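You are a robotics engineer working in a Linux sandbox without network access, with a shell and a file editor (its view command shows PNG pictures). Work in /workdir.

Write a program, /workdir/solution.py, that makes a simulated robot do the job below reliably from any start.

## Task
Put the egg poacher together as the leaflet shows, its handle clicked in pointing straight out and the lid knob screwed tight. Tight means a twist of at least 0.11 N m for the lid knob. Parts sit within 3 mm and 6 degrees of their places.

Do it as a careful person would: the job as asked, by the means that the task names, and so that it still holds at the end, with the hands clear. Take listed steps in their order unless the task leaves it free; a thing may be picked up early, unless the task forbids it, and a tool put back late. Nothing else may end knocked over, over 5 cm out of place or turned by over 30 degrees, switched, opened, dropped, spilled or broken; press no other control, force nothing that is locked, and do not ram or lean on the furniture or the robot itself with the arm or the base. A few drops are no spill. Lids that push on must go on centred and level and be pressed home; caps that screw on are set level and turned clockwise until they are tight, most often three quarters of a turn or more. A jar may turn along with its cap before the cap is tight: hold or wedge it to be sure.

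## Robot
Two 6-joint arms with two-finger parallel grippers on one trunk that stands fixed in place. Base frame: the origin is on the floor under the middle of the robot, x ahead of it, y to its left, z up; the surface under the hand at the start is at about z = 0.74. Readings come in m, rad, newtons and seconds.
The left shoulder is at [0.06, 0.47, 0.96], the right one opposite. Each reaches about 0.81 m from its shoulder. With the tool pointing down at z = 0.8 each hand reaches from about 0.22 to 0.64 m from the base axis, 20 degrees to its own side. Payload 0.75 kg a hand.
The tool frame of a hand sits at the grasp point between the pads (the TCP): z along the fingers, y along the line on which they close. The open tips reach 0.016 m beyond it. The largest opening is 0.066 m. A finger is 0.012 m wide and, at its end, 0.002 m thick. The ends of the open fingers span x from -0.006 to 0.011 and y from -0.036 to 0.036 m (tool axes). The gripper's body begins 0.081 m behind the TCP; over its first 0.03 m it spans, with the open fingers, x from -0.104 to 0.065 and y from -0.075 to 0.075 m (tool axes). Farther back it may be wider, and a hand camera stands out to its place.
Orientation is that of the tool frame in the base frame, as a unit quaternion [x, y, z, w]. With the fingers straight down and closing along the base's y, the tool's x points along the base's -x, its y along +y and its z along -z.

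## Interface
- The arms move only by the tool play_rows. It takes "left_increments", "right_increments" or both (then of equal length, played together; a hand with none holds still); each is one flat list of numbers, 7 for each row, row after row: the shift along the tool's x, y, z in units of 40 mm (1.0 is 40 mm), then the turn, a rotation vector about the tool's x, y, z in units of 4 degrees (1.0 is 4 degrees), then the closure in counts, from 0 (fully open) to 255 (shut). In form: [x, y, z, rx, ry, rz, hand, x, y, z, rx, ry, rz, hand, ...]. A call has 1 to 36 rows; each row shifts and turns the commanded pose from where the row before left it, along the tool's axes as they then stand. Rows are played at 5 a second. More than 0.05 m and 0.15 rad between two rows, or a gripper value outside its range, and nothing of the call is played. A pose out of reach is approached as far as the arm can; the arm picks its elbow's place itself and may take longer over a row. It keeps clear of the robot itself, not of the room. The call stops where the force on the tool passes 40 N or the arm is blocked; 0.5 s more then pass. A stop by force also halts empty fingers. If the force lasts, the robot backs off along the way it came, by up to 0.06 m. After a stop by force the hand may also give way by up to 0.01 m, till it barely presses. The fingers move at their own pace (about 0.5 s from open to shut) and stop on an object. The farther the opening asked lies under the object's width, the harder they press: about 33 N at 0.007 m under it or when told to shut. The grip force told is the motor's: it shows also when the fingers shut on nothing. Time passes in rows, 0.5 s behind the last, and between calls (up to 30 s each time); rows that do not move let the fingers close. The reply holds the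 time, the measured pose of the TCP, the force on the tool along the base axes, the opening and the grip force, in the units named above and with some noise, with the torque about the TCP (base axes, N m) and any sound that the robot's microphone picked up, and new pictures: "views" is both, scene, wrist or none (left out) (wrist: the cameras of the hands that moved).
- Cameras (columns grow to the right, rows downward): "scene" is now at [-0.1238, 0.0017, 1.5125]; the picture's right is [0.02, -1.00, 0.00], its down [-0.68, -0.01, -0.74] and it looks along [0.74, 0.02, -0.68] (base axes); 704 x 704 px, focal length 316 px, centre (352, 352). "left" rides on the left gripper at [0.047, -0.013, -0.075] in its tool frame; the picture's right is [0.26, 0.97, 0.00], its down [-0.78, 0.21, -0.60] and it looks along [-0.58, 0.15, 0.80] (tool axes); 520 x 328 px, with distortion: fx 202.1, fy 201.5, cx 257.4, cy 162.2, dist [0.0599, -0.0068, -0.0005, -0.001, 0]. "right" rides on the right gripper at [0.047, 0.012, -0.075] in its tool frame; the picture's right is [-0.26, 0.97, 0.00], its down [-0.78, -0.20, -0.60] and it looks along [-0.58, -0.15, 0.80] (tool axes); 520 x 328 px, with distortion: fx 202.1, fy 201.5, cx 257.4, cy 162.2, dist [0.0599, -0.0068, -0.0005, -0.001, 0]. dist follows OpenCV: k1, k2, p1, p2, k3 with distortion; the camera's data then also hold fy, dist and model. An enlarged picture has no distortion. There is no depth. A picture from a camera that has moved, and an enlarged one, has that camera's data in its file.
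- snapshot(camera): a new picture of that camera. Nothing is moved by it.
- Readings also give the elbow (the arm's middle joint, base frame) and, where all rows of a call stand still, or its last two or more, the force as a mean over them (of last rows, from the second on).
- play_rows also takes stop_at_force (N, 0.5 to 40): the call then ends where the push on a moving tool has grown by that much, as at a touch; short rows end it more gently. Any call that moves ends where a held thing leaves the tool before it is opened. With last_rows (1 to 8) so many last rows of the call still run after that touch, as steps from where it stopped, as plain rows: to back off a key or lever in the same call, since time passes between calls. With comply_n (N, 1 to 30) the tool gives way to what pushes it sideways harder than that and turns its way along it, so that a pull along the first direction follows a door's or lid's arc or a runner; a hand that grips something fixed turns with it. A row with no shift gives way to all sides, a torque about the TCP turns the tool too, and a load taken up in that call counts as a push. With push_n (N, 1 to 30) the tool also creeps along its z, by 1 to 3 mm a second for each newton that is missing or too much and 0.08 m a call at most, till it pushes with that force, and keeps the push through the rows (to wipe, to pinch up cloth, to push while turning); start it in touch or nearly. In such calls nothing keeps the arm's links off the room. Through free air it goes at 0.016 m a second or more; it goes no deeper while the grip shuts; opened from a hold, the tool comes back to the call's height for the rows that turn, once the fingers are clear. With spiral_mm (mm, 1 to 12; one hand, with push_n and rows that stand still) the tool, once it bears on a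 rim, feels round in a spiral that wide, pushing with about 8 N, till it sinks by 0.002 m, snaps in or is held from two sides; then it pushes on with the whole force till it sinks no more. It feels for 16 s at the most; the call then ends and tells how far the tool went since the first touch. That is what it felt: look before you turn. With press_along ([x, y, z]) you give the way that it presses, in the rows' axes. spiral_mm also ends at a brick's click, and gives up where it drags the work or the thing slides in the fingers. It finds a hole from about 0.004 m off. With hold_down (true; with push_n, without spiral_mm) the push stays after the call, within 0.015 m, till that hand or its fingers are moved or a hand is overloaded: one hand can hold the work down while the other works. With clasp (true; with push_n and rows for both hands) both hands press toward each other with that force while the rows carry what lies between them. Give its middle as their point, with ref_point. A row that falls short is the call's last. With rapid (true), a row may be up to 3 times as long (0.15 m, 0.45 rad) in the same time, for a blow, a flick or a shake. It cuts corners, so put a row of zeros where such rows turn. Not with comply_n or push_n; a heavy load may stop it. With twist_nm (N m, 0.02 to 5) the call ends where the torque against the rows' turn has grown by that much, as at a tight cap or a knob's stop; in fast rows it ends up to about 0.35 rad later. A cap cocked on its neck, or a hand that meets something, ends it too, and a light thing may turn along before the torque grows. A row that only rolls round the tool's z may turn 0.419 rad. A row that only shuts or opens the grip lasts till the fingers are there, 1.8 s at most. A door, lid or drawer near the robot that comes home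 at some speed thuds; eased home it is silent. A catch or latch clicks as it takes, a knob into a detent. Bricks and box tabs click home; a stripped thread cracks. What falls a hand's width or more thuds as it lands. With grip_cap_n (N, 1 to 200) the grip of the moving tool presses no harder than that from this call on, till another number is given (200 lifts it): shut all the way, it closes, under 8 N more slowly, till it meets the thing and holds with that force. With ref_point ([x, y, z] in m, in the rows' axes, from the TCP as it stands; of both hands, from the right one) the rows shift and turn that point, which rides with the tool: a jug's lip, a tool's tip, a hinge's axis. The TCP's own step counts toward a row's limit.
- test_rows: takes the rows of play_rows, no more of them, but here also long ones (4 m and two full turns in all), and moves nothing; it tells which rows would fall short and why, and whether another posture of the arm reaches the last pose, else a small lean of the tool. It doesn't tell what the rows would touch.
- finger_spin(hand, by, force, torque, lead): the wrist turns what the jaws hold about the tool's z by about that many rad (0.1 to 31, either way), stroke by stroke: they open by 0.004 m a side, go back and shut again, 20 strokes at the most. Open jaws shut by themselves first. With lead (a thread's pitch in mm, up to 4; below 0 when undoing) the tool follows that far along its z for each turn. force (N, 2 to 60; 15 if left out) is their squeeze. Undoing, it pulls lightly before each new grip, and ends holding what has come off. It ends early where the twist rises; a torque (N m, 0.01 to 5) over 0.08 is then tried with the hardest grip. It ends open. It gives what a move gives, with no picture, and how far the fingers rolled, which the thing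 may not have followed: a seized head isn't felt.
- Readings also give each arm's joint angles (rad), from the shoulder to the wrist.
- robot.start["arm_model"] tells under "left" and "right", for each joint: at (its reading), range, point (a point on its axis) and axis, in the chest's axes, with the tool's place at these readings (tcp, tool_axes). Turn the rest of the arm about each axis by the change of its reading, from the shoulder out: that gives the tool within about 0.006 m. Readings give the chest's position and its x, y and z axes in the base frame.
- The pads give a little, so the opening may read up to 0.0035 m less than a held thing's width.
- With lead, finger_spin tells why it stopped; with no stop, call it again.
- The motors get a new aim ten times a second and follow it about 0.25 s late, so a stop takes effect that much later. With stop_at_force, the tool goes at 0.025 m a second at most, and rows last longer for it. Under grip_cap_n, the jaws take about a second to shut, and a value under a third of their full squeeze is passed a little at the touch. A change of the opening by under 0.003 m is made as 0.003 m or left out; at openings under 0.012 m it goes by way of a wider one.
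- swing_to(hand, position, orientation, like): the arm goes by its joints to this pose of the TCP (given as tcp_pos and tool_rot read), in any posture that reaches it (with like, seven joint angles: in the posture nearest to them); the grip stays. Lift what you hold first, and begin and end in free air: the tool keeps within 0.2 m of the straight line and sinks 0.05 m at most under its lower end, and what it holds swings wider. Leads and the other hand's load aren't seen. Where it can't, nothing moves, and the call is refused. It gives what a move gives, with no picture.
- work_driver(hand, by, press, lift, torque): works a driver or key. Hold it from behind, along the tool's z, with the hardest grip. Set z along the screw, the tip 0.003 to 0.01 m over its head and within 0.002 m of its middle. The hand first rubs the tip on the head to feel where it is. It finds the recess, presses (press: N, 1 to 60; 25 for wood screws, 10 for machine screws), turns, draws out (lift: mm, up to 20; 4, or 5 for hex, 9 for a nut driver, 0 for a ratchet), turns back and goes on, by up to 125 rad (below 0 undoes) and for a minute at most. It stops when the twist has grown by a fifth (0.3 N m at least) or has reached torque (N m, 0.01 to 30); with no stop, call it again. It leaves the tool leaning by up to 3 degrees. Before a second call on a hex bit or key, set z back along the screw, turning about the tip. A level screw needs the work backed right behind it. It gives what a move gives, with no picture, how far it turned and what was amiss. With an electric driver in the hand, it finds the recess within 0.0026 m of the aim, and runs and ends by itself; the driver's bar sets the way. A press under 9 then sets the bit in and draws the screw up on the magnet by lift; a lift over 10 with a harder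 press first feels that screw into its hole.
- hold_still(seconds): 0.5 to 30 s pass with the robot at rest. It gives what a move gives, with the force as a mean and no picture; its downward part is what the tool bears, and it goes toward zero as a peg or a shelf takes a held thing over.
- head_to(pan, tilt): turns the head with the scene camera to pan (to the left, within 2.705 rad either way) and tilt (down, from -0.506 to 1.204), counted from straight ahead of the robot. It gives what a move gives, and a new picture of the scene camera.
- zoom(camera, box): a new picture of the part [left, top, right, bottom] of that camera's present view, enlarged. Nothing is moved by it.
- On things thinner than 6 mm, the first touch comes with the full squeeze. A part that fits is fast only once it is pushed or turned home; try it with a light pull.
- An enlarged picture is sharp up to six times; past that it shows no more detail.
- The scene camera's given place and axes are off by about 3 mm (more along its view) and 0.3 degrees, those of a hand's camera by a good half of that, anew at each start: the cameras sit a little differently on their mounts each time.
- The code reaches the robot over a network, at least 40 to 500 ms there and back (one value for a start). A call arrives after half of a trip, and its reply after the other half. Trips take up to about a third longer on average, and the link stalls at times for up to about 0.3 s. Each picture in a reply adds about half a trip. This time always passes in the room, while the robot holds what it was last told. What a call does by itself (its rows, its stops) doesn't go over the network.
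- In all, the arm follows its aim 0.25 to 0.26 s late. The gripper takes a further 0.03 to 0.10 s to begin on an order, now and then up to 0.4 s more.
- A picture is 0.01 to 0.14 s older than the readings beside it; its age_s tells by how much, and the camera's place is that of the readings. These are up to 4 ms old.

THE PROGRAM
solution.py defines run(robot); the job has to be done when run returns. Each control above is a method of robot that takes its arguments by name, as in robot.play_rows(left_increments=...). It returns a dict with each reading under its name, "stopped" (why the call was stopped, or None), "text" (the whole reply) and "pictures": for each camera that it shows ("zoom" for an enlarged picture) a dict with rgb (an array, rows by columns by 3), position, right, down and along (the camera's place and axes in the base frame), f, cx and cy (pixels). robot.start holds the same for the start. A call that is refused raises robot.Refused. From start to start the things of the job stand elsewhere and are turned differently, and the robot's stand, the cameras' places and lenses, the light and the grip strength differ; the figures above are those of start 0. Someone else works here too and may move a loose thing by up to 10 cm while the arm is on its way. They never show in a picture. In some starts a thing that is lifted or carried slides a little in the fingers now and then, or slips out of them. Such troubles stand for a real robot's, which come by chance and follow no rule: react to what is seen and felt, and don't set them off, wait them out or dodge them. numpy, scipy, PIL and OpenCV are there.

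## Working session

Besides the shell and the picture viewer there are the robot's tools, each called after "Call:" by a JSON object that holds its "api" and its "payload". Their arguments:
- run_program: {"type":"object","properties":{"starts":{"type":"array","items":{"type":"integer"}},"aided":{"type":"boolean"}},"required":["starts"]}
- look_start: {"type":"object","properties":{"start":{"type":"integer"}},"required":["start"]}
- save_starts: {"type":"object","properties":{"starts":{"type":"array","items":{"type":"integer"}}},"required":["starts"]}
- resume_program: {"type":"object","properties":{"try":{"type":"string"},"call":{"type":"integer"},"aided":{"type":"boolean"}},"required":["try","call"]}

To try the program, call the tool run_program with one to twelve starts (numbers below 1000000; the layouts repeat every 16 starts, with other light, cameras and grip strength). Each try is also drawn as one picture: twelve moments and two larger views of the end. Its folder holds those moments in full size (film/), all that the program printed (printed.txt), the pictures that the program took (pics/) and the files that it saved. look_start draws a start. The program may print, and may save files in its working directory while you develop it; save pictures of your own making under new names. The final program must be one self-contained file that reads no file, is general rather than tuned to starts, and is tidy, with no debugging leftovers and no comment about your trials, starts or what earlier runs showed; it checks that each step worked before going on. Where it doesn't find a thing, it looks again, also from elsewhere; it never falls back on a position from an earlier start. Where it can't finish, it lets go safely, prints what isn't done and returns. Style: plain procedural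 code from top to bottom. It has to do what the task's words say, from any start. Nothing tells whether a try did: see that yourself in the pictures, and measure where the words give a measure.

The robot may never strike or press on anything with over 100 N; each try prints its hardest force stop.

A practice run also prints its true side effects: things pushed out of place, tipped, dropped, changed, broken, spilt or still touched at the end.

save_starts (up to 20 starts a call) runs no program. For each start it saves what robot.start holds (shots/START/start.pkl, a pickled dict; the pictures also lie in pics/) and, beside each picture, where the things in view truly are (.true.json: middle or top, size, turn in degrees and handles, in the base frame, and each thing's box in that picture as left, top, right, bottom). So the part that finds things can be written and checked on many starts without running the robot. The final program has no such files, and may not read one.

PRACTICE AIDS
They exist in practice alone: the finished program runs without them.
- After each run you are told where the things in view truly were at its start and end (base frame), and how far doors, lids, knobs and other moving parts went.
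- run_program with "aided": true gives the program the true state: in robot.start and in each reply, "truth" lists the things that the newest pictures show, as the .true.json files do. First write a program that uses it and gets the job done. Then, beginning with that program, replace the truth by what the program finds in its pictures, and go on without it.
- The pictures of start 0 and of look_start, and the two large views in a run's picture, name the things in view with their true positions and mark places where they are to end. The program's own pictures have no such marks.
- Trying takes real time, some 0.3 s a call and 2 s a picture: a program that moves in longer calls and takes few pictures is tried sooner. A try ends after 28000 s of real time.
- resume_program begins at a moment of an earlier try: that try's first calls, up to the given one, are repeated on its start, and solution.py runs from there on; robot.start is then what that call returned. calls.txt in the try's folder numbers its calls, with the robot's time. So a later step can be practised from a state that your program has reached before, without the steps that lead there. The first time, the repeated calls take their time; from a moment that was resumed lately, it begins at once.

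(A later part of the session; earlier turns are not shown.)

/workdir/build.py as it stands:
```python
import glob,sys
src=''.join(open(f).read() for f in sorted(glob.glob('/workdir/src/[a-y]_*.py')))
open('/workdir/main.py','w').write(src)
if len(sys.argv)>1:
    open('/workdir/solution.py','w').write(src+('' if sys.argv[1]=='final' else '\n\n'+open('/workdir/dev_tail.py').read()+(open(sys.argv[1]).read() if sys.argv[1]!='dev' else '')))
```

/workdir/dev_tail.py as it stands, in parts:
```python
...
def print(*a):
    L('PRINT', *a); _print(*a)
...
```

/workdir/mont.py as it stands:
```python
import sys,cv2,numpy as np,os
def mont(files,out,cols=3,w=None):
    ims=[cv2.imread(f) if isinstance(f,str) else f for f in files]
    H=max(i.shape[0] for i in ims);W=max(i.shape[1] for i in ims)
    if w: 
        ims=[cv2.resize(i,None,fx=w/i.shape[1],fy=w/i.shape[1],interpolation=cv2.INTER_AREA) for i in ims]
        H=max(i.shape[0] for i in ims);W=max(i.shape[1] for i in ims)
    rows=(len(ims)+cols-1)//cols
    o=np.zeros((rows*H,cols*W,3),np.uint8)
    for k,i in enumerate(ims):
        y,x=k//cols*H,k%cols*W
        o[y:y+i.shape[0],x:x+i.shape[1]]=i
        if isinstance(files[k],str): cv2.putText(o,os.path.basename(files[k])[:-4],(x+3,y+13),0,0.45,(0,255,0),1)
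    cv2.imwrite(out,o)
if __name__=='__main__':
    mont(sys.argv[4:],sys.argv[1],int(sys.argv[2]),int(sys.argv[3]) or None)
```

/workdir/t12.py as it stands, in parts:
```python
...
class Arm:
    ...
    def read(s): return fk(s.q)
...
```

```bash
cd /workdir && cat src/f_plans.py src/g_handling.py
```

```text
# ---------------------------------------------------------------- choosing grips and places

HANDLE_SEAT = frame(np.array([117.3, 0, 22.6]) * MM)
FROM_BELOW = (-150, -135, -120, 120, 135, 150)
GRIPPER = np.array([(x, y, z) for z, xs, ys in [(16, (-2, 10), (0, 2)), (6, (-4, 12), (0, 6)), (-4, (-5, 13), (0, 10)),
                                                (-14, (-7, 4, 15), (0, 14)), (-28, (-12, 3, 18), (0, 20)),
                                                (-42, (-17, 2, 21), (0, 26)), (-81, (-104, -50, 10, 65), (-10, 42))]
                    for x in xs for y in ys]) * MM


def grips(name):
    """The ways to take a part: the tool's poses in the part's frame, the part's width there and each way's cost."""
    part, tilts = PARTS[name], range(-10, 46, 5)
    if part is PAN:
        ways = [(100 * heading(a) + 53 * UP, a + turn, tilt, 3, 0)
                for a in range(30, 331, 10) for turn in (90, -90) for tilt in range(0, 31, 10)]
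    elif part is HANDLE:
        ways = [((2, 0, 24), 180, tilt, 22.5, 0) for tilt in range(-30, 31, 10)]
    elif part is CUP:
        ways = [((28.8, 0, 36.5), a, tilt, 3.2 if a % 180 else 16, 0 if a % 180 else 3)
                for a in (0, 90, 180, 270) for tilt in range(-30, 31, 5)]
        ways += [(28 * heading(a) + 25 * UP, a + turn, tilt, 6.5, 12)
                 for a in range(60, 301, 30) for turn in (90, -90) for tilt in (-15, 0, 15)]
        ways += [(13 * UP, a, tilt, 50.5, 0) for a in range(0, 360, 15) for tilt in FROM_BELOW]
    elif part is KNOB:
        ways = [(16 * UP - 4 * heading(a) * (abs(tilt) < 40), a, tilt, 41, 0)
                for a in range(15, 360, 30) for tilt in (*range(-60, 61, 15), *FROM_BELOW)]
    else:
        height, width = (20, 18) if part is INSERT else (48, 28)
        ways = [((0, 0, height), a, tilt, width, 0) for a in range(0, 360, 15) for tilt in tilts]
    poses = [frame(np.array(point) * MM) @ spin(turn) @ spin(-tilt, [0, 1, 0]) @ DOWN @ frame(-PADS)
             for point, turn, tilt, _, _ in ways]
    return np.array(poses), np.array([way[3] for way in ways]) * MM, np.array([way[4] for way in ways])


def strain(job, hand, poses, openings, posts):
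    """How awkward each pose of the tool is: too far, too near, leaning, twisted or close to things."""
    arm = arm_of(hand, poses) + 35 * MM * UP
    far = np.linalg.norm(arm, axis=-1) + 0.2 * job.lean[hand][0]
    cost = (np.maximum(far - 0.575, 0) / (7 * MM)) ** 2 + (np.maximum(0.2 - np.hypot(*arm.T[:2]).T, 0) / 0.01) ** 2
    roll = np.abs(roll_of(hand, poses))
    cost += ((180 - tilt_of(poses)) / 20) ** 2 + (roll / 150) ** 2 + (np.maximum(roll - 150, 0) / 3) ** 2
    for side in (1, -1):
        hull = (GRIPPER + np.asarray(openings)[..., None, None] * [0, 0.5, 0]) * [1, side, 1]
        points = hull @ np.swapaxes(poses[..., :3, :3], -1, -2) + poses[..., None, :3, 3]
        clear = points[..., 2] - surface_under(job, points)
        for x, y, top, radius in posts:
            beside = np.hypot(points[..., 0] - x, points[..., 1] - y) - radius
            clear = np.minimum(clear, np.maximum(beside, points[..., 2] - top))
        cost += (np.maximum(6 * MM - clear.min(-1), 0) / (1.5 * MM)) ** 2
    return cost


def seats(job, name):
    """The poses in which a part is assembled as the leaflet shows, all equally good."""
    pan = job.places["pan"]
    if name == "handle":
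        return np.array([pan @ HANDLE_SEAT])
    if name == "insert":
        return np.array([pan @ frame(42.5 * MM * UP) @ spin(a) for a in range(0, 360, 90)])
    if name in CUPS:
        holes = [job.places["insert"] @ spin(a) @ frame([52 * MM, 0, -22 * MM]) for a in range(45, 360, 90)]
        filled = [job.places[cup][:3, 3] for cup in CUPS if cup in job.seated and cup != name]
        return np.array([T for T in holes if all(np.linalg.norm(T[:3, 3] - point) > 0.03 for point in filled)])
    base = pan @ frame(51 * MM * UP) if name == "lid" else job.places["lid"] @ frame(55 * MM * UP)
    return np.array([base @ spin(a) for a in range(0, 360, 15)])


def obstacles(job, name, T):
    """The posts that the fingers must keep off when a part is at T. Over the pan, the pan itself is not one."""
    x, y, z = (T - job.places["pan"])[:3, 3]
    over_pan = np.hypot(x, y) < (0.125 if z > 15 * MM else 0.09)
    return posts_round(job, name, *(["pan", *job.seated] if over_pan else []))


def choose_grip(job, hand, name, goals, upright=False, here=None):
    """The easiest way for a hand to take a part, from its place or from here, to one of the goals: its cost, the
    tool's pose in the part's frame, the part's width in the fingers and the goal. Upright asks for the tool to be
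    along the part's axis. The pan is best drawn by that side of its rim which goes ahead."""
    poses, widths, costs = grips(name)
    here, openings = job.places[name] if here is None else here, widths + 14 * MM
    costs = costs + strain(job, hand, here @ poses, openings, obstacles(job, name, here))
    costs = costs + upright * 100 * (180 - tilt_of(poses))
    if name == "pan":
        costs = costs - 4 * unit(poses[:, :2, 3]) @ unit(within(here, goals[0])[:2, 3])
    best = np.argsort(costs)[:40]
    ends = strain(job, hand, goals[:, None] @ poses[best], openings[best], obstacles(job, name, goals[0]))
    turning = (wrap(yaw_of(goals) - yaw_of(here)) / 120) ** 2
    total = costs[best] + ends + turning[:, None]
    goal, way = np.unravel_index(total.argmin(), total.shape)
    return SimpleNamespace(cost=total.min(), pose=poses[best[way]], width=widths[best[way]], goal=goals[goal])


def room(own, shifts, posts):
    """The least distance in plan between some posts, moved by each of the shifts, and other posts."""
    apart = own[:, None, :2] + shifts[:, None, None, :2] - posts[:, :2]
    return (np.linalg.norm(apart, axis=-1) - own[:, None, 3] - posts[:, 3]).min((1, 2))


def from_shoulder(hand, points):
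    return np.linalg.norm((points - SHOULDER[hand])[..., :2], axis=-1)


def crowding(job, name, room_to):
    """What the things round about add to the cost of some choices, and for each part whether it is to be cleared
    away for them. room_to gives each choice's distance to the posts of a thing."""
    cost, in_the_way = 1000 * (room_to("board", posts_at(BOARD, job.board)) < 8 * MM), {}
    for other, T in job.places.items():
        if other != name and not (name == "pan" and other in job.seated):
            small = PARTS[other].radius < 50 * MM and other not in job.seated
            clearing = 5 if small and PARTS[name].radius > 50 * MM else 25 if name == "pan" else np.inf
            wanted = (30 if name != "pan" else 24 if small else 14) * MM
            tight = (np.maximum(wanted - room_to(other, posts_at(PARTS[other], T)), 0) / (2 * MM)) ** 2
            cost, in_the_way[other] = cost + np.minimum(tight, clearing), tight > clearing
    return cost, in_the_way


def work_spot(job):
    """Where on the board the right hand can work on the pan from above: the pan's pose there, the parts to be
    cleared away first, and the room to be kept free for it. It stays where it is unless much is gained."""
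    pan = job.places["pan"]
    shifts = grid(0.25, 0.25, 4 * MM).reshape(-1, 3)
    far, way = from_shoulder("right", pan[:3, 3] + shifts), np.linalg.norm(shifts, axis=1)
    fit = (inside_board(job, pan[:3, 3] + shifts) > 72 * MM) & (far < 0.56) & (way > 15 * MM) | (way == 0)
    shifts, far, way = shifts[fit], far[fit], way[fit]
    body, handle = posts_at(PAN, pan), posts_at(HANDLE, pan @ HANDLE_SEAT)

    def room_to(other, posts):
        passing = np.min([room(body, share * shifts, posts) for share in (0.25, 0.5, 0.75, 1)], axis=0)
        passing[way == 0] = 1
        if other == "handle":
            return np.minimum(passing, room(body, shifts, posts[:1]) - 14 * MM)
        if other == "board":
            return passing
        return np.minimum(passing, room(handle, shifts, posts) - (other == "lid") * 8 * MM)

    cost, in_the_way = crowding(job, "pan", room_to)
    drawing = (way > 0) * (6 + 5 * job.shifts["pan"])
    best = np.argmin(cost + (np.maximum(far - 0.495, 0) / 0.012) ** 2 + 20 * way + drawing)
    shift = np.r_[shifts[best], 0]
    kept_free = np.vstack([body + share * shift for share in (0, 0.5, 1)] + [handle + shift])
    return moved(pan, shifts[best]), [other for other in in_the_way if in_the_way[other][best]], kept_free


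def righted(T):
    """The turn in which to put down a part that lies as T. One that is upside down can only be laid on its side."""
    return moved(T, -T[:3, 3], np.radians(85) * unit(np.cross(T[:3, 2], UP))) if tilt_of(T) > 110 else np.eye(4)


def free_spot(job, hand, name, kept_free=()):
    """Where a hand can stand a part within the right hand's reach: the part's poses there and the small parts to be
    cleared away first."""
    part, here = PARTS[name], carry(job.places[name], PARTS[name].middle)
    big = part.radius > 50 * MM
    spots = (WORK_AREA + grid(0.26, 0.55, 8 * MM)).reshape(-1, 3)
    edge = inside_board(job, spots)
    flat = (edge > (45 if big else 30) * MM) | (edge < -part.radius - 10 * MM)
    spots = spots[flat & (spots[:, 0] > 0.265 + part.radius) & (spots[:, 1] > -0.56)]
    own = np.array([[0, 0, 0, part.radius]])
    easy, scale = (0.58, 0.028) if big else (0.52, 0.015)
    cost = 8 * np.linalg.norm(spots - here, axis=1)
    for arm in {hand, "right"}:
        far = from_shoulder(arm, spots)
        cost += (np.maximum(far - easy, 0) / scale) ** 2 + (np.maximum(0.28 - far, 0) / 0.01) ** 2
    if len(kept_free):
        cost += (np.maximum(32 * MM - room(own, spots, kept_free), 0) / (2 * MM)) ** 2
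    tight, in_the_way = crowding(job, name, lambda other, posts: room(own, spots, posts))
    best = np.argmin(cost + tight)
    level, turned = float(surface_under(job, spots[best])), righted(job.places[name])
    goals = np.array([resting(part, spin(a) @ turned, spots[best], level) for a in range(0, 360, 15)])
    return goals, [other for other in in_the_way if in_the_way[other][best]]


# ---------------------------------------------------------------- taking and placing

def way_in(hand, T):
    """The slant, kept to the gap between the fingers."""
    return unit(slant(hand, T) - T[2, 1] * T[:3, 1])


def take_hold(job, hand, name, goals, upright=False):
    """Looks at a part from close by and grips it in a way that suits one of the goals. Tells which goal."""
    job.opening[hand] = OPEN
    job.touched.add(name)
    job.misses[name] += 1
    for _ in range(3):
        grip, assumed = choose_grip(job, hand, name, goals, upright), job.places[name]
        travel(job, hand, assumed @ grip.pose @ frame(-65 * MM * UP))
        sight(job, hand, name)
        if np.linalg.norm(gap(assumed, job.places[name])[3:]) < np.radians(10):
            break
    T = job.places[name] @ grip.pose
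    follow(job, hand, [moved(T, 40 * MM * unit(way_in(hand, T) - T[:3, 2]))], 10 * MM)
    sight(job, hand, name, finely=True)
    T = job.places[name] @ grip.pose
    set_fingers(job, hand, grip.width + 16 * MM)
    for height in (45 * MM, 60 * MM, None):
        if np.linalg.norm(lower(job, hand, T, way_in(hand, T))) < 3.8 * MM:
            break
        if height is None:
            raise Mishap(f"the {hand} hand does not get down to the {name}")
        rise_to(job, hand, moved(T, height * way_in(hand, T)))
        sight(job, hand, name, finely=True)
        T = job.places[name] @ grip.pose
    opening = set_fingers(job, hand, 0.0)
    if not -5.5 * MM < opening - grip.width < (9 if name == "pan" else 2.5) * MM:
        raise Mishap(f"the {hand} hand has missed the {name}")
    job.held[hand], job.misses[name] = name, 0
    job.grasp[hand] = frame(within(tool(job, hand), T)[:3, 3] * [1, 0, 1]) @ np.linalg.inv(grip.pose)
    return grip.goal


def pick_up(job, hand, name, goals, upright=False):
    goal = take_hold(job, hand, name, goals, upright)
    T = tool(job, hand)
    outward = heading(bearing(hand, T))
    follow(job, hand, [within_reach(hand, moved(T, 35 * MM * UP + 4 * MM * outward), 0.582)], 10 * MM)
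    rise_to(job, hand, within_reach(hand, moved(T, 60 * MM * UP - 4 * MM * outward), 0.572))
    sight_load(job, hand)
    return goal


def holding(job, hand, T):
    """The tool's pose that puts what it holds at T."""
    return T @ np.linalg.inv(job.grasp[hand])


def let_go(job, hand):
    """Opens the fingers a little and draws them up and away."""
    name, T = job.held[hand], tool(job, hand)
    if name:
        job.places[name], job.held[hand] = T @ job.grasp[hand], None
    follow(job, hand, [moved(T, 5 * MM * UP)])
    set_fingers(job, hand, job.now[hand + "_opening"] + 16 * MM)
    out = moved(T, 40 * MM * way_in(hand, T))
    follow(job, hand, [out, moved(out, 30 * MM * UP)], 10 * MM)
    job.opening[hand] = OPEN


def set_down(job, hand, goal):
    """Stands what a hand holds on the table."""
    way = slant(hand, holding(job, hand, goal))
    travel(job, hand, moved(holding(job, hand, goal), 55 * MM * way))
    sight_load(job, hand)
    lower(job, hand, moved(holding(job, hand, goal), 8 * MM * way), way)
    sink(job, hand, 24 * MM)
    let_go(job, hand)


def shift(job, name, kept_free=()):
    """Stands a part where the right hand can easily take it, or first clears that place. A cup whose turn has come
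    is stood so that it can be taken to a hole as it is."""
    choices = []
    for hand in ("right", "left"):
        goals, crowd = free_spot(job, hand, name, kept_free)
        if name in CUPS and "insert" in job.seated and tilt_of(goals[0]) < 1:
            onward = np.array([choose_grip(job, "right", name, seats(job, name), here=goal).cost for goal in goals])
            goals = goals[onward < onward.min() + 1.5]
        choices.append((choose_grip(job, hand, name, goals).cost, hand, goals, crowd))
    _, hand, goals, crowd = min(choices)
    if crowd:
        shift(job, crowd[0], posts_at(PARTS[name], goals[0]))
    else:
        set_down(job, hand, pick_up(job, hand, name, goals))


def draw_pan(job, goal):
    """Slides the pan over the board by its rim."""
    take_hold(job, "right", "pan", goal[None])
    job.shifts["pan"] += 1
    way = gap(job.places["pan"], goal)[:3] * [1, 1, 0]
    end = moved(tool(job, "right"), way)
    count = 1 + int(np.linalg.norm(way) / (30 * MM))
    for k in range(count):
        follow(job, "right", [moved(end, way * ((k + 1) / count - 1))], 8 * MM)
    let_go(job, "right")
```

```bash
cd /workdir && cat src/h_steps.py; cat dev_tail.py
```

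```text
# ---------------------------------------------------------------- the leaflet's steps

# How far over its seat a part meets the seat's rim, and how far over it the part has surely gone past that rim.
RIM = {"handle": 12.4 * MM, "insert": 15.5 * MM, **dict.fromkeys(CUPS, 20 * MM), "lid": 7 * MM, "knob": 11 * MM}
PAST_RIM = {"handle": 6 * MM, "insert": 4 * MM, **dict.fromkeys(CUPS, 5 * MM), "lid": 3.2 * MM, "knob": 8 * MM}
THREAD = 4 * 360


def look_at_seat(job, name, T):
    """Measures the place of what a part goes onto. The empty hand looks from nearly the posture T in which it will
    come back with the part, so that the arm's errors cancel, but drawn back so far that its camera sees the whole."""
    base = base_of(name)
    back = unit(T[:3, 0] * [1, 1, 0])
    view = moved(T, 60 * MM * UP + np.clip((job.places[base][:3, 3] - T[:3, 3]) @ back + 55 * MM, 0, 80 * MM) * back)
    travel(job, "right", moved(view, 30 * MM * UP))
    sight(job, "right", base)
    follow(job, "right", [view], 10 * MM)
    sight(job, "right", base)


def fetch(job, name):
    """Picks a part up with the right hand, having looked at its seat. Tells the seat."""
    base, upright = base_of(name), name == "knob"
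    grip = choose_grip(job, "right", name, seats(job, name), upright)
    seat = within(job.places[base], grip.goal)
    look_at_seat(job, name, grip.goal @ grip.pose)
    seat, lean = job.places[base] @ seat, job.lean["right"]
    pick_up(job, "right", name, seat[None], upright)
    job.lean["right"] = lean
    return seat


def load_pose(job):
    return tool(job, "right") @ job.grasp["right"]


def spot_pan(job, radius):
    """The pan's close-up and its fit, within radius of where the last survey found it, and the pose that the held
    part would have in that picture if the arm were true."""
    last = job.surveyed["pan"][0]
    pic = close_up(job, carry(last, [0.04, 0, 0.04]))
    load = last @ within(job.places["pan"], load_pose(job))
    covers = [(PARTS[job.held["right"]], load)]
    return pic, locate(pic, assembly(job, pic, GROUPS["pan"]), [last], radius, loose(5, 0.05, 2, 0.1), covers), load


def twist_of_insert(job, pic, pan, load):
    """By how many degrees the scene camera shows the held insert to be turned farther than the hand takes it to be."""
    guesses = [moved(load, rise * MM * UP) @ spin(a) for rise in (-6, 0, 6) for a in range(-8, 9, 4)]
    fit = locate(pic, INSERT, guesses, 10 * MM, loose(4, 2, 3), keep=9)
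    return np.degrees(gap(load, fit.pose)[5] - gap(job.surveyed["pan"][0], pan.pose)[5]) if fit.score > 0.4 else 0.0


def miss(job, seat):
    """How far beside its seat the scene camera shows the held part to be as it rests on the seat's rim, and where it
    shows the pan."""
    name = job.held["right"]
    pic, pan, load = spot_pan(job, 20 * MM)
    base, seat = (pan.pose @ within(job.places["pan"], T) for T in (job.places[base_of(name)], seat))
    load[2, 3] = min(load[2, 3], seat[2, 3] + RIM[name])
    covers = [(PARTS[base_of(name)], base)] if name != "knob" else []
    fit = locate(pic, PARTS[name], [load], 8 * MM, loose(4, 1, 1, 0.3), covers)
    return np.clip(gap(seat, fit.pose)[:3] * [1, 1, 0], -20 * MM, 20 * MM), pan.pose


def press(job, force, steps, **options):
    """Plays steps while the right hand presses straight down."""
    down = [float(v) for v in -read_pose(job, "right")[2, :3]]
    return play(job, "right", steps, push_n=force, press_along=down, **options)


def is_in(job, seat):
    """Whether the held part has gone past its seat's rim all round. It may have slid in the fingers, so it looks."""
    name = job.held["right"]
    if name in ("insert", "lid") or load_pose(job)[2, 3] - seat[2, 3] > PAST_RIM[name]:
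        sight_load(job, "right")
    cocked = name in ("insert", "lid") and tilt_of(load_pose(job)) > (2.5 if name == "lid" else 6)
    return load_pose(job)[2, 3] - seat[2, 3] < PAST_RIM[name] and not cocked


def put_on(job, name):
    """Fetches a part and brings it down into its seat. Where it catches on the rim, it feels for the opening or
    tries again with a better aim, which follows the pan if that is nudged. Tells the seat."""
    seat = aim = fetch(job, name)
    pan, above = job.surveyed["pan"][0], (RIM[name] + 4 * MM) * UP
    for attempt in range(5):
        way = slant("right", holding(job, "right", aim))
        (rise_to if attempt else travel)(job, "right", moved(holding(job, "right", aim), above + 60 * MM * way))
        pic, seen, load = spot_pan(job, (20 if attempt else 6) * MM)
        nudge = seen.pose @ within(job.places["pan"], seat) - pan @ within(job.places["pan"], seat)
        if seen.score < 0.35 or np.linalg.norm(nudge[:2, 3]) > (10 if attempt else 3) * MM:
            raise Mishap("the pan has been moved")
        if attempt:
            aim, pan = moved(aim, nudge[:3, 3] * [1, 1, 0]), seen.pose
        elif name == "insert":
            back = spin(-twist_of_insert(job, pic, seen, load))
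            put(job, "pan", job.places["pan"] @ back)
            seat = aim = seat @ back
        sight_load(job, "right")
        short = lower(job, "right", moved(holding(job, "right", aim), above), way)
        if np.linalg.norm(short[:2]) > 1.5 * MM and attempt < 2:
            continue
        sink(job, "right", RIM[name] + 12 * MM)
        if name in ("handle", "knob") and not is_in(job, seat):
            press(job, 6, np.zeros((4, 6)), spiral_mm=5)
        if is_in(job, seat):
            return seat
        off, pan = miss(job, seat)
        aim = moved(seat, gap(seat, load_pose(job))[:3] * [1, 1, 0] - off)
    raise Mishap(f"the {name} does not go into its seat")


def note_seated(job, name, seat):
    job.held["right"], job.places[name] = None, seat
    job.seated.append(name)


def click_in_handle(job):
    """Sets the handle's peg into the pan's lug and presses, harder each time, till it is heard to snap in."""
    seat = put_on(job, "handle")
    for force in (14, 20, 25, 30, 30):
        press(job, force, np.zeros((8, 6)))
        if "heard" in job.now["text"]:
            note_seated(job, "handle", seat)
            return let_go(job, "right")
    raise Mishap("the handle does not click in")


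def roll(degrees, rows):
    """Steps that turn the tool about its own axis, clockwise as seen from behind it."""
    return np.tile([0, 0, 0, 0, 0, np.radians(degrees) / rows], (rows, 1))


def grip_knob_anew(job, at):
    """Eases off, opens the fingers, stands the hand upright, turns it back by whole lobes to about a roll of the
    wrist, and grips again."""
    sunk = job.places["knob"][2, 3] + 28 * MM - tool(job, "right")[2, 3]
    pressed = (2 if job.now["stopped"] else 6) * MM
    follow(job, "right", [moved(tool(job, "right"), (pressed + np.clip(sunk + 2 * MM, -2 * MM, 5 * MM)) * UP)])
    set_fingers(job, "right", 56 * MM)
    if tilt_of(tool(job, "right") @ DOWN) > 2:
        follow(job, "right", [levelled(tool(job, "right") @ DOWN) @ DOWN])
    play(job, "right", roll(30 * round((at - roll_of("right", tool(job, "right"))) / 30), 12))
    height = tool(job, "right")[2, 3] - job.places["knob"][2, 3]
    if not 36 * MM < set_fingers(job, "right", 0.0) < 44 * MM or not 15 * MM < height < 39 * MM:
        raise Mishap("the right hand has lost its grip on the knob")


def turn_knob(job, force, steps, torque):
    """Turns the gripped knob on while pressing on it. Tells how far it went, and whether the twist stopped it."""
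    before = roll_of("right", tool(job, "right"))
    stopped = press(job, force, steps, twist_nm=torque)
    turn = roll_of("right", tool(job, "right")) - before
    job.turned += turn
    return turn, "torque grew" in (stopped or "")


def tighten_knob(job):
    """Screws the gripped knob down, stroke by stroke, till the twist rises. Then it tightens it slowly, pressing so
    that the lid cannot turn along, till it turns no farther. That counts only at the end of the thread."""
    for count in range(12):
        if count or tilt_of(tool(job, "right") @ DOWN) > 2 or roll_of("right", tool(job, "right")) > 100:
            grip_knob_anew(job, -120)
        stroke = 120 - roll_of("right", tool(job, "right"))
        stopped = turn_knob(job, 4, roll(stroke, min(36, round(stroke / 6.5))), 0.08)[1]
        if stopped and job.turned < THREAD - 90:
            raise Mishap("the knob catches before it is down")
        for _ in range(3 if stopped else 0):
            grip_knob_anew(job, 0)
            press(job, 10, np.zeros((6, 6)))
            turn, stopped = turn_knob(job, 10, roll(36, 36), 0.17)
            if not stopped:
                break
            if turn < 3:
                job.tight = True
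                return let_go(job, "right")
    raise Mishap("the knob does not get tight")


def next_step(job):
    """Does the next thing that the leaflet asks for, or that makes way for it."""
    far = from_shoulder("right", job.places["pan"][:3, 3])
    if far > 0.58 and job.seated[-1:] == ["lid"]:
        return shift(job, job.seated.pop())
    if not job.seated or far > 0.56 and "lid" not in job.seated:
        goal, crowd, kept_free = work_spot(job)
        if crowd:
            return shift(job, crowd[0], kept_free)
        if gap(job.places["pan"], goal)[:3].any():
            return draw_pan(job, goal)
    if "knob" in job.seated:
        take_hold(job, "right", "knob", job.places["knob"][None], upright=True)
        job.held["right"] = None
        return tighten_knob(job)
    name = next(name for name in PARTS if name != "pan" and name not in job.seated)
    choices = [cup for cup in CUPS if cup not in job.seated] if name in CUPS else [name]
    cost, name = min((choose_grip(job, "right", name, seats(job, name), name == "knob").cost, name) for name in choices)
    if cost > (6.5 if name == "insert" else 10) * (1 + job.shifts[name]):
        job.shifts[name] += 1
        return shift(job, name)
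    job.tries[name] += 1
    if name == "handle":
        return click_in_handle(job)
    note_seated(job, name, put_on(job, name))
    return tighten_knob(job) if name == "knob" else let_go(job, "right")


def clear_hands(job):
    """Stands what a hand still holds on a free place of the table, and takes the hands up and away."""
    for hand, name in job.held.items():
        if name and name != "pan" and job.now[hand + "_opening"] > 1 * MM:
            rise_to(job, hand, moved(tool(job, hand), 50 * MM * UP))
            sight_load(job, hand)
            job.places[name] = tool(job, hand) @ job.grasp[hand]
            goals = free_spot(job, hand, name)[0]
            ends = np.array([holding(job, hand, goal) for goal in goals])
            set_down(job, hand, goals[strain(job, hand, ends, 0.05, posts_round(job, name)).argmin()])
        elif np.linalg.norm(gap(tool(job, hand), PARKED[hand])[:3]) > 0.04:
            let_go(job, hand)


def recover(job):
    """Clears the hands after a mishap. A part that cannot be stood on the table is at last let go where it is."""
    for attempt in range(4):
        try:
            return clear_hands(job)
        except (Mishap, job.robot.Refused) as mishap:
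            print("While clearing the hands:", mishap)
            if attempt > 0:
                job.held = dict.fromkeys(SHOULDER)


def begin(robot):
    job = SimpleNamespace(robot=robot, now=robot.start, places={}, surveyed={}, seated=[], doubted=set(), tight=False,
                          tries=dict.fromkeys(PARTS, 0), shifts=dict.fromkeys(PARTS, 0), misses=dict.fromkeys(PARTS, 0),
                          turned=0.0, touched=set(), mount={}, mount_told={}, lens={}, descent={}, grasp={},
                          held=dict.fromkeys(SHOULDER), opening=dict.fromkeys(SHOULDER, OPEN),
                          lean=dict.fromkeys(SHOULDER, np.zeros(2)),
                          lean_spread=dict.fromkeys(SHOULDER, np.radians(4) ** 2 * np.eye(2)))
    for hand in SHOULDER:
        measure_mount(job, hand, robot.start["pictures"][hand])
    job.scene = act(job, "head_to", pan=-0.1, tilt=0.86)["pictures"]["scene"]
    return job


def run(robot):
    job, mishaps = begin(robot), 0
    for _ in range(80):
        try:
            survey(job)
            if job.tight:
                break
            next_step(job)
        except (Mishap, robot.Refused) as mishap:
            print("Mishap:", mishap)
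            mishaps += 1
            recover(job)
            if mishaps > 20:
                break
    undone = [f"the {name} is not fitted" for name in PARTS if name != "pan" and name not in job.seated]
    undone += [f"the {name} may not sit right" for name in job.doubted if name in job.seated]
    undone += [] if job.tight else ["the knob is not tight"]
    print("Not done: " + "; ".join(undone) if undone else "The egg poacher is put together.")
# ======================= development only =======================
import pickle, os, sys, time, traceback, functools, copy
sys.path.insert(0, '/workdir')
np.set_printoptions(precision=3, suppress=True, linewidth=200)
_log = open('log.txt', 'w'); _n = [0]; _depth = [0]; _last = {}; _pn = [0]; _t0 = time.time()
_calls = open('calls.pkl', 'wb'); os.makedirs('d', exist_ok=True)
def L(*a):
    _print('  ' * _depth[0] + ' '.join(str(x) for x in a), file=_log, flush=True)
import builtins; _print = builtins.print
def print(*a):
    L('PRINT', *a); _print(*a)
def _show(T): return f"{np.round(T[:3,3]*1000,1)} yaw {yaw_of(T):.1f} ax {np.round(np.degrees(np.arcsin(T[:2,2])),1)}"
def _over(pic, items, covers=(), text='', s=1):
    im = np.ascontiguousarray(pic['rgb'][:, :, ::-1]); im = cv2.resize(im, None, fx=s, fy=s, interpolation=cv2.INTER_CUBIC)
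    for k, (part, T) in enumerate(items):
        P, u, n = outline(pic, part, T, covers)
        for v, o in zip(u, usable(pic, u)):
            if abs(v).max() < 2000: cv2.circle(im, tuple(int(round(((x + .5) * s - .5) * 16)) for x in v), 10, [(0, 255, 0), (255, 255, 0), (255, 0, 255)][k % 3] if o else (0, 0, 255), -1, cv2.LINE_AA, 4)
    cv2.putText(im, text, (3, im.shape[0] - 6), 0, 0.45, (0, 0, 0), 3); cv2.putText(im, text, (3, im.shape[0] - 6), 0, 0.45, (0, 255, 0), 1)
    return im
def _slim(pic): return {k: v for k, v in pic.items() if k not in ('image', 'tensor')}
def _state(job): return copy.deepcopy({k: v for k, v in vars(job).items() if k not in ('robot',)})
class _Robot:
    def __init__(s, r): s._r = r; s.start = r.start; s.Refused = r.Refused
    def __getattr__(s, name):
        def call(**k):
            _n[0] += 1
            r = getattr(s._r, name)(**k); _last['reply'] = r
            pickle.dump((_n[0], name, k, {a: b for a, b in r.items() if a not in ('pictures', 'truth')}), _calls); _calls.flush()
            if r.get('truth'): _last['truth'] = r['truth']
            if name in ('zoom', 'snapshot'): return r
            h = 'left' if 'left_increments' in k or k.get('hand') == 'left' else 'right'
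            rows = np.array(k.get(h + '_increments', [0] * 7)).reshape(-1, 7)
            extra = [l for l in r['text'].split('\n') if l.strip() and not l.startswith(('left_', 'right_', 'chest', 'head', 'time', 'left joints', 'right joints'))]
            opt = {a: b for a, b in k.items() if a not in ('views', h + '_increments', 'hand')}
            T = frame(r[h + '_tcp_pos'], Rotation.from_quat(r[h + '_tool_rot']).as_rotvec())
            L(f"#{_n[0]} t{r['time']:.0f} {name[:4]} {h[0]} n{len(rows)} d{np.round(T[:3,:3] @ rows[:, :3].sum(0) * 40, 1)} g{rows[-1, 6]:.0f} -> {_show(T @ DOWN)} F{np.round(r[h + '_ft_force'], 1)} M{np.round(r[h + '_ft_torque'], 2)} op {r[h + '_opening'] * 1000:.1f}", opt or '', r['stopped'] or '', ' | '.join(extra))
            return r
        return call
def _wrap(name, after=None, before=None):
    f = globals()[name]
    @functools.wraps(f)
    def g(job, *a, **k):
        L('>', name, *[x if isinstance(x, str) else _show(x) if getattr(x, 'shape', 0) == (4, 4) else f'{x:.4f}' if isinstance(x, float) else '' for x in a]); _depth[0] += 1
        st = before(job, *a) if before else None; r = None
        try:
            r = f(job, *a, **k); return r
        finally:
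            if after: after(job, st, r, *a)
            _depth[0] -= 1
    globals()[name] = g
def _keep(name, key):
    f = globals()[name]
    def g(*a, **k):
        _last[key] = f(*a, **k); return _last[key]
    globals()[name] = g
_keep('hand_picture', 'pic'); _keep('close_up', 'zoom'); _keep('refine', 'fit')
def _dump(job, st, name, T, tag, pic, covers=()):
    _pn[0] += 1; f = f"d/{_pn[0]:03d}_{tag}_{name.replace(' ', '')}"
    sc = refine(pic, PARTS[name], T, T, loose(.01, .01, .01), covers, (2,)).score
    cv2.imwrite(f + '.jpg', _over(pic, [(PARTS[name], T)], covers, f'{f[2:]} {sc:.2f}'))
    pickle.dump({'pic': _slim(pic), 'job': st, 'T': T, 'now': {k: v for k, v in job.now.items() if k != 'pictures'}, 'truth': _last.get('truth')}, open(f + '.pkl', 'wb'))
    return f'{f} score {sc:.2f}'
def _light(job, *a):
    s = _state(job); s.pop('scene', None); s['now'] = {k: v for k, v in s['now'].items() if k != 'pictures'}; return s
def _a_sight(job, st, r, hand, name, *a):
    T = job.places[name]; d = gap(st['places'][name], T)
    L(_dump(job, st, name, T, 'see', _last['pic'], covers_of(job, name)), _show(T), 'moved', np.round(d[:3] * 1000, 1), np.round(np.degrees(d[3:]), 1), 'lean', np.round(np.degrees(job.lean[hand]), 1))
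def _a_load(job, st, r, hand, *a):
    name = st['held'][hand]; d = gap(frame(-PADS) @ st['grasp'][hand], frame(-PADS) @ job.grasp[hand])
    L(_dump(job, st, name, _last['pic']['tool'] @ job.grasp[hand], 'load', _last['pic']), 'grasp changed', np.round(d[:3] * 1000, 1), np.round(np.degrees(d[3:]), 1))
def _a_exam(job, st, r, ov, name, *a):
    if r is not None: L(_dump(job, st, name, r.pose, 'exam', _last['zoom'], covers_of(job, name)), _show(r.pose), f'{r.score:.2f}')
def _b_survey(job):
    pickle.dump(_state(job), open(f'd/state_{_n[0]}.pkl', 'wb')); L('STATE', _n[0], f'real {time.time() - _t0:.0f}s')
_wrap('sight', _a_sight, _light); _wrap('sight_load', _a_load, _light); _wrap('examine', _a_exam, _light); _wrap('survey', None, _b_survey)
_wrap('lower', lambda job, st, r, *a: L('short', None if r is None else np.round(r * 1000, 1)))
for _f in ('take_hold', 'sink', 'set_down', 'shift', 'draw_pan', 'put_on', 'click_in_handle', 'tighten_knob', 'fetch', 'clear_hands', 'find_from_elsewhere'): _wrap(_f)
def _truth(name): return ' '.join(f"{t['name'].split()[-1]}{t['centre']}y{t['yaw']}t{t['tilt']}" for t in _last.get('truth', []) if t['name'].split()[-1] in ('pan', name.split()[0]))
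_wrap('let_go')
_wrap('is_in', lambda job, st, r, seat: L('off seat', r, np.round(gap(seat, load_pose(job)) * [1000, 1000, 1000, 57, 57, 57], 1)))
_wrap('single_out', lambda job, st, r, pic, name: L('single', name, f'{r:.2f}', np.round(gap(st, job.places[name]) * [1000, 1000, 1000, 57, 57, 57], 1)[[0, 1, 2, 5]]), lambda job, pic, name: job.places[name])
_wrap('miss', lambda job, st, r, seat: r is None or L('miss', np.round(r[0] * 1000, 1), _truth(job.held['right'])))
def _a_spot(job, st, r, *a): r and L(_dump(job, st, 'pan', r[1].pose, 'spot', r[0]), f'{r[1].score:.2f}', np.round(gap(job.surveyed['pan'][0], r[1].pose)[:3] * 1000, 1))
_wrap('spot_pan', _a_spot, _light)
def _a_sits(job, st, r, pic, name):
    T = _last['locate'].pose; seat = min(seats(job, name), key=lambda S: np.linalg.norm(gap(S, T) / np.repeat([MM, 0.1], 3)))
    L(_dump(job, st, name, T, 'sits', pic, covers_of(job, name)), name in job.seated and name not in job.doubted, np.round(gap(seat, T) * [1000, 1000, 1000, 57, 57, 57], 1))
_keep('locate', 'locate'); _wrap('check_seat', _a_sits, _light)
_wrap('track_pan', lambda job, st, r, *a: L('pan', _show(job.places['pan']), f"{_last['locate'].score:.2f}", _truth('pan')))
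_begin = begin
def begin(robot):
    if robot.start['time'] > 1:
        import glob
        def near(f):
            now = pickle.load(open(f, 'rb'))['now']; return abs(now['time'] - robot.start['time']) + 1000 * np.abs(np.subtract(now['right_tcp_pos'], robot.start['right_tcp_pos'])).sum()
        f = min(sorted(glob.glob('/workdir/runs/*/d/state_*.pkl'))[-400:], key=near); _n[0] = int(f.split('_')[-1][:-4]); L('RESUME', f, near(f))
        job = SimpleNamespace(**pickle.load(open(f, 'rb'))); job.robot = robot
        for k, v in dict(turned=0., touched=set(), misses=dict.fromkeys(PARTS, 0), doubted=set(), tight=False, tries=dict.fromkeys(PARTS, 0), shifts=dict.fromkeys(PARTS, 0)).items(): job.__dict__.setdefault(k, v)
        job.seated = list(job.seated); job.__dict__.setdefault('descent', {}); job.__dict__.setdefault('lens', dict.fromkeys(SHOULDER, dict(f=202., cx=257.4, cy=162.2)))
        if 'left_tcp_pos' in robot.start: job.now = robot.start
        return job
    return _begin(robot)
_run = run
def run(robot):
    try: _run(_Robot(robot))
    except Exception: L(traceback.format_exc()); print(traceback.format_exc()[-200:])
    L('END', f'real {time.time() - _t0:.0f}s')
```

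```bash
cd /workdir && sed -i '/cKDTree/d' src/a_poses.py && grep -n cKDTree *.py | head; awk 'length>120' src/*.py; python3 build.py && python3 -m pyflakes main.py 2>&1 | head; cat t6.py | head -60; cat x5.py
```

```text
dv.py:32:                Q,_=edges_seen(al,eye); d,k=cKDTree(Q).query(P)
main.py:11:from scipy.spatial import cKDTree
solution.py:11:from scipy.spatial import cKDTree
python3.13: No module named pyflakes
from dv import *
import json,glob
# plan-only simulation from the true layouts
def layout(s):
    P={}; k=0; ts={}
    for f in glob.glob(f'shots/{s}/pics/*.true.json'):
        d=json.load(open(f)); d=d if isinstance(d,list) else d.get('things',d)
        for t in d: ts[(t['name'],tuple(t['centre']))]=t
    for t in ts.values():
        n=t['name'].split()[-1]
        if n=='cup': k+=1; n=f'cup {k}'
        if n in PARTS and n!='pan': P[n]=resting(PARTS[n],spin(t['yaw']),t['centre'],t['centre'][2]-t['size'][2]/2)
    h=carry(P['handle'],HANDLE.middle); b=np.array([h[0]+.125,h[1]+.268,.752]); P['pan']=frame(b+[.04,.045,0])@spin(-90)
    return frame(b),P
if __name__=='__main__':
  for s in range(16):
    board,P=layout(s); t0=time.time()
    job=SimpleNamespace(board=board,places=P,seated=[],shifts={'pan':0},lean={'left':np.zeros(2),'right':np.zeros(2)}); log=[]
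    def shift(n,keep=()):
        best=None
        for h in('right','left'):
            G,cr=free_spot(job,h,n,keep)
            if n in CUPS and 'insert' in job.seated:
                o=np.array([choose_grip(job,'right',n,seats(job,n),here=g).cost for g in G]); G=G[o<o.min()+1.5]
            g=choose_grip(job,h,n,G)
            if best is None or g.cost<best[1].cost: best=(h,g,cr)
        h,g,cr=best
        if cr: return shift(cr[0],posts_at(PARTS[n],g.goal))
        log.append(f"{n[0]+n[-1]}>{h[0]}({g.goal[0,3]:.2f},{g.goal[1,3]:.2f})c{g.cost:.0f}"); P[n]=g.goal
    for _ in range(6):
        T,cr,keep=work_spot(job)
        if not cr: break
        shift(cr[0],keep)
    g=choose_grip(job,'right','pan',T[None]); log.append(f"PAN({T[0,3]:.3f},{T[1,3]:.3f})r{from_shoulder('right',T[:3,3]):.3f}c{g.cost:.0f}"); P['pan']=T
    for st in ('handle','insert',*['cup']*4,'lid','knob'):
        for _ in range(5):
            gs={n:choose_grip(job,'right',n,seats(job,n),n=='knob') for n in P if n.startswith(st) and n not in job.seated}
            if not gs: break
            n=min(gs,key=lambda n:gs[n].cost); g=gs[n]
            if g.cost<(6.5 if n=='insert' else 10)*(1+_):
                P[n]=g.goal; job.seated.append(n); log.append(f"{n[0]+n[-1]}:{g.cost:.0f}/t{180-tilt_of(g.pose):.0f}"+('T' if abs(g.width-.016)<1e-4 else '')); break
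            shift(n)
    print(s,' '.join(log),f'{time.time()-t0:.0f}s')

def _run(robot):
    job = begin(robot); survey(job)
    for name in ('cup 1', 'cup 3', 'knob', 'handle', 'lid', 'insert', 'pan'):
        old = job.places.pop(name); t0 = time.time()
        ok = find_from_elsewhere(job, name)
        L('RESULT', name, ok, _show(old), '|', _show(job.places[name]) if ok else '', f'{time.time()-t0:.0f}s')
        job.places[name] = old
```

```bash
cd /workdir && sed -i '1i from scipy.spatial import cKDTree' dv.py; grep -n "cKDTree" main.py; timeout 550 python3 t6.py; cat > unused.py <<'E'
import ast,re,sys
s=open('/workdir/main.py').read(); t=ast.parse(s)
names=[]
for n in t.body:
    if isinstance(n,(ast.FunctionDef,ast.ClassDef)): names.append(n.name)
    elif isinstance(n,ast.Assign):
        for x in ast.walk(n.targets[0]):
            if isinstance(x,ast.Name): names.append(x.id)
for n in names:
    if len(re.findall(r'\b'+n+r'\b',s))<2: print('unused',n)
for f in ast.walk(t):
    if isinstance(f,ast.FunctionDef):
        st={x.id for x in ast.walk(f) if isinstance(x,ast.Name) and isinstance(x.ctx,ast.Store)}|{a.arg for a in f.args.args}
        ld={x.id for x in ast.walk(f) if isinstance(x,ast.Name) and isinstance(x.ctx,ast.Load)}
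        if st-ld-{'_'}: print(f.name,st-ld-{'_'})
E
python3 unused.py
```

```text
0 c4>r(0.34,-0.10)c0 kb>r(0.35,-0.26)c0 PAN(0.482,-0.187)r0.508c-4 he:0/t0 c1>l(0.30,0.08)c0 it>l(0.48,0.04)c1 it:4/t25 c4:0/t0 c1:1/t10 c3:3/t0 c2>l(0.30,0.00)c0 c2:4/t10T ld:1/t15 kb:0/t0 2s
1 c4>r(0.35,-0.24)c0 PAN(0.482,-0.137)r0.538c-1 he:0/t0 c3>l(0.30,0.00)c0 it>l(0.44,0.09)c2 it:5/t30 c4:0/t0 c3:1/t0 c2>l(0.30,0.00)c0 c2:1/t0 c1>l(0.30,0.00)c0 c1:4/t15T ld:0/t0 kb:0/t0 3s
2 c3>r(0.30,-0.18)c0 kb>r(0.54,-0.30)c0 PAN(0.462,-0.159)r0.508c-3 he:0/t0 c4>l(0.30,-0.00)c0 it>l(0.44,0.07)c1 it:3/t25 c3:0/t0 c4:1/t0 c1>l(0.30,0.00)c0 c1:1/t0 c2>l(0.30,0.00)c1 c2:5/t10T ld:0/t0 kb:0/t0 3s
3 PAN(0.482,-0.187)r0.508c-4 he:0/t0 it>l(0.45,0.04)c2 it:3/t20 c4:1/t0 c3>l(0.30,0.00)c0 c3:0/t0 c2>l(0.30,0.00)c0 c2:0/t0 c1>l(0.30,0.00)c0 c1:5/t10T ld:2/t20 kb:0/t0 4s
4 PAN(0.506,-0.249)r0.498c-4 he:1/t0 c2>r(0.30,-0.07)c0 c3>r(0.30,-0.32)c0 it>l(0.44,0.00)c1 it:1/t10 c3:0/t0 c2:0/t0 c4:1/t5 c1>l(0.30,0.00)c0 c1:1/t0 ld:1/t15 kb:0/t0 2s
5 c4>r(0.35,-0.26)c0 PAN(0.512,-0.255)r0.501c-3 he:1/t0 c3>l(0.30,0.00)c0 it>l(0.49,0.00)c4 it:2/t20 c3:0/t0 c1:0/t0 c4:1/t0 c2>l(0.30,0.00)c0 c2:2/t5 ld:2/t20 kb:0/t0 2s
6 c3>r(0.33,-0.19)c0 PAN(0.490,-0.141)r0.541c-1 he:0/t0 c2>l(0.30,0.02)c0 it>l(0.44,0.08)c1 it:5/t30 c3:0/t0 c2:1/t0 c4:1/t5 c1>l(0.30,0.00)c1 c1:6/t15T ld:0/t5 kb:0/t0 2s
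7 c4>l(0.30,-0.00)c0 kb>r(0.32,-0.17)c0 PAN(0.462,-0.108)r0.541c-1 he:0/t0 c2>l(0.30,-0.09)c1 c3>l(0.30,0.08)c0 it>l(0.45,0.12)c0 it:8/t40 c2:0/t0 c4:1/t0 c3:5/t20T c1>l(0.30,0.00)c0 c1:1/t0 ld:0/t0 kb:0/t0 2s
8 c4>r(0.34,-0.05)c0 PAN(0.482,-0.137)r0.538c-1 he:0/t0 c1>l(0.30,0.02)c0 c3>r(0.31,-0.14)c2 it>l(0.44,0.09)c1 it:5/t30 c3:0/t0 c4:0/t0 c1:2/t0 c2>l(0.30,0.00)c0 c2:6/t15T ld:0/t0 kb:0/t0 2s
9 c4>r(0.30,-0.12)c0 PAN(0.462,-0.137)r0.522c-4 he:0/t0 c1>l(0.30,0.11)c0 it>l(0.48,0.09)c1 it:8/t40 c3:0/t0 c4:1/t0 c1:10/t30T c2>l(0.30,0.00)c0 c2:1/t0 ld:0/t0 kb:0/t0 2s
10 kb>r(0.35,-0.14)c0 PAN(0.506,-0.199)r0.522c-4 he:0/t0 c2>l(0.30,-0.04)c1 c4>r(0.33,-0.22)c0 it>l(0.45,0.02)c1 it:1/t15 c4:0/t0 c2:0/t0 c3>l(0.30,0.00)c0 c3:1/t0 c1>l(0.30,0.00)c0 c1:4/t10T ld:2/t20 kb:0/t0 3s
11 c3>r(0.30,-0.01)c0 PAN(0.490,-0.141)r0.541c-1 he:0/t0 c1>l(0.30,0.14)c1 it>l(0.45,0.08)c1 it:5/t30 c3:0/t0 c4:1/t0 c1:5/t25 c2>l(0.30,0.00)c1 c2:6/t15T ld:0/t5 kb:0/t0 2s
12 kb>r(0.33,-0.16)c0 PAN(0.482,-0.187)r0.508c-4 he:0/t0 c1>l(0.30,0.00)c0 c4>l(0.30,0.10)c0 it>l(0.46,0.04)c1 it:3/t25 c1:0/t0 c3:0/t0 c4:6/t25T c2>l(0.30,0.00)c0 c2:1/t0 ld:1/t15 kb:1/t0 2s
13 kb>r(0.32,-0.08)c0 PAN(0.462,-0.159)r0.508c-3 he:0/t0 c2>l(0.30,0.09)c0 it>l(0.47,0.07)c0 it:5/t30 c3:0/t0 c4:0/t0 c2:1/t10 c1>l(0.30,0.00)c0 c1:4/t10T ld:0/t0 kb:1/t0 2s
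14 c4>r(0.35,-0.31)c0 PAN(0.494,-0.228)r0.497c-4 he:0/t0 it>l(0.47,0.00)c1 it:1/t15 c4:0/t0 c3:1/t10 c2:3/t25 c1>l(0.30,0.00)c0 c1:1/t0 ld:0/t5 kb:0/t0 2s
15 c3>r(0.30,-0.13)c0 PAN(0.462,-0.159)r0.508c-3 he:0/t0 c2>l(0.30,-0.03)c0 it>l(0.48,0.07)c2 it:6/t30 c3:0/t0 c2:1/t0 c4:9/t30T c1>l(0.30,-0.03)c0 c1:5/t10T ld:0/t0 kb:3/t0 2s
```

```bash
cd /workdir && python3 build.py dev
```

```text
(no output)
```

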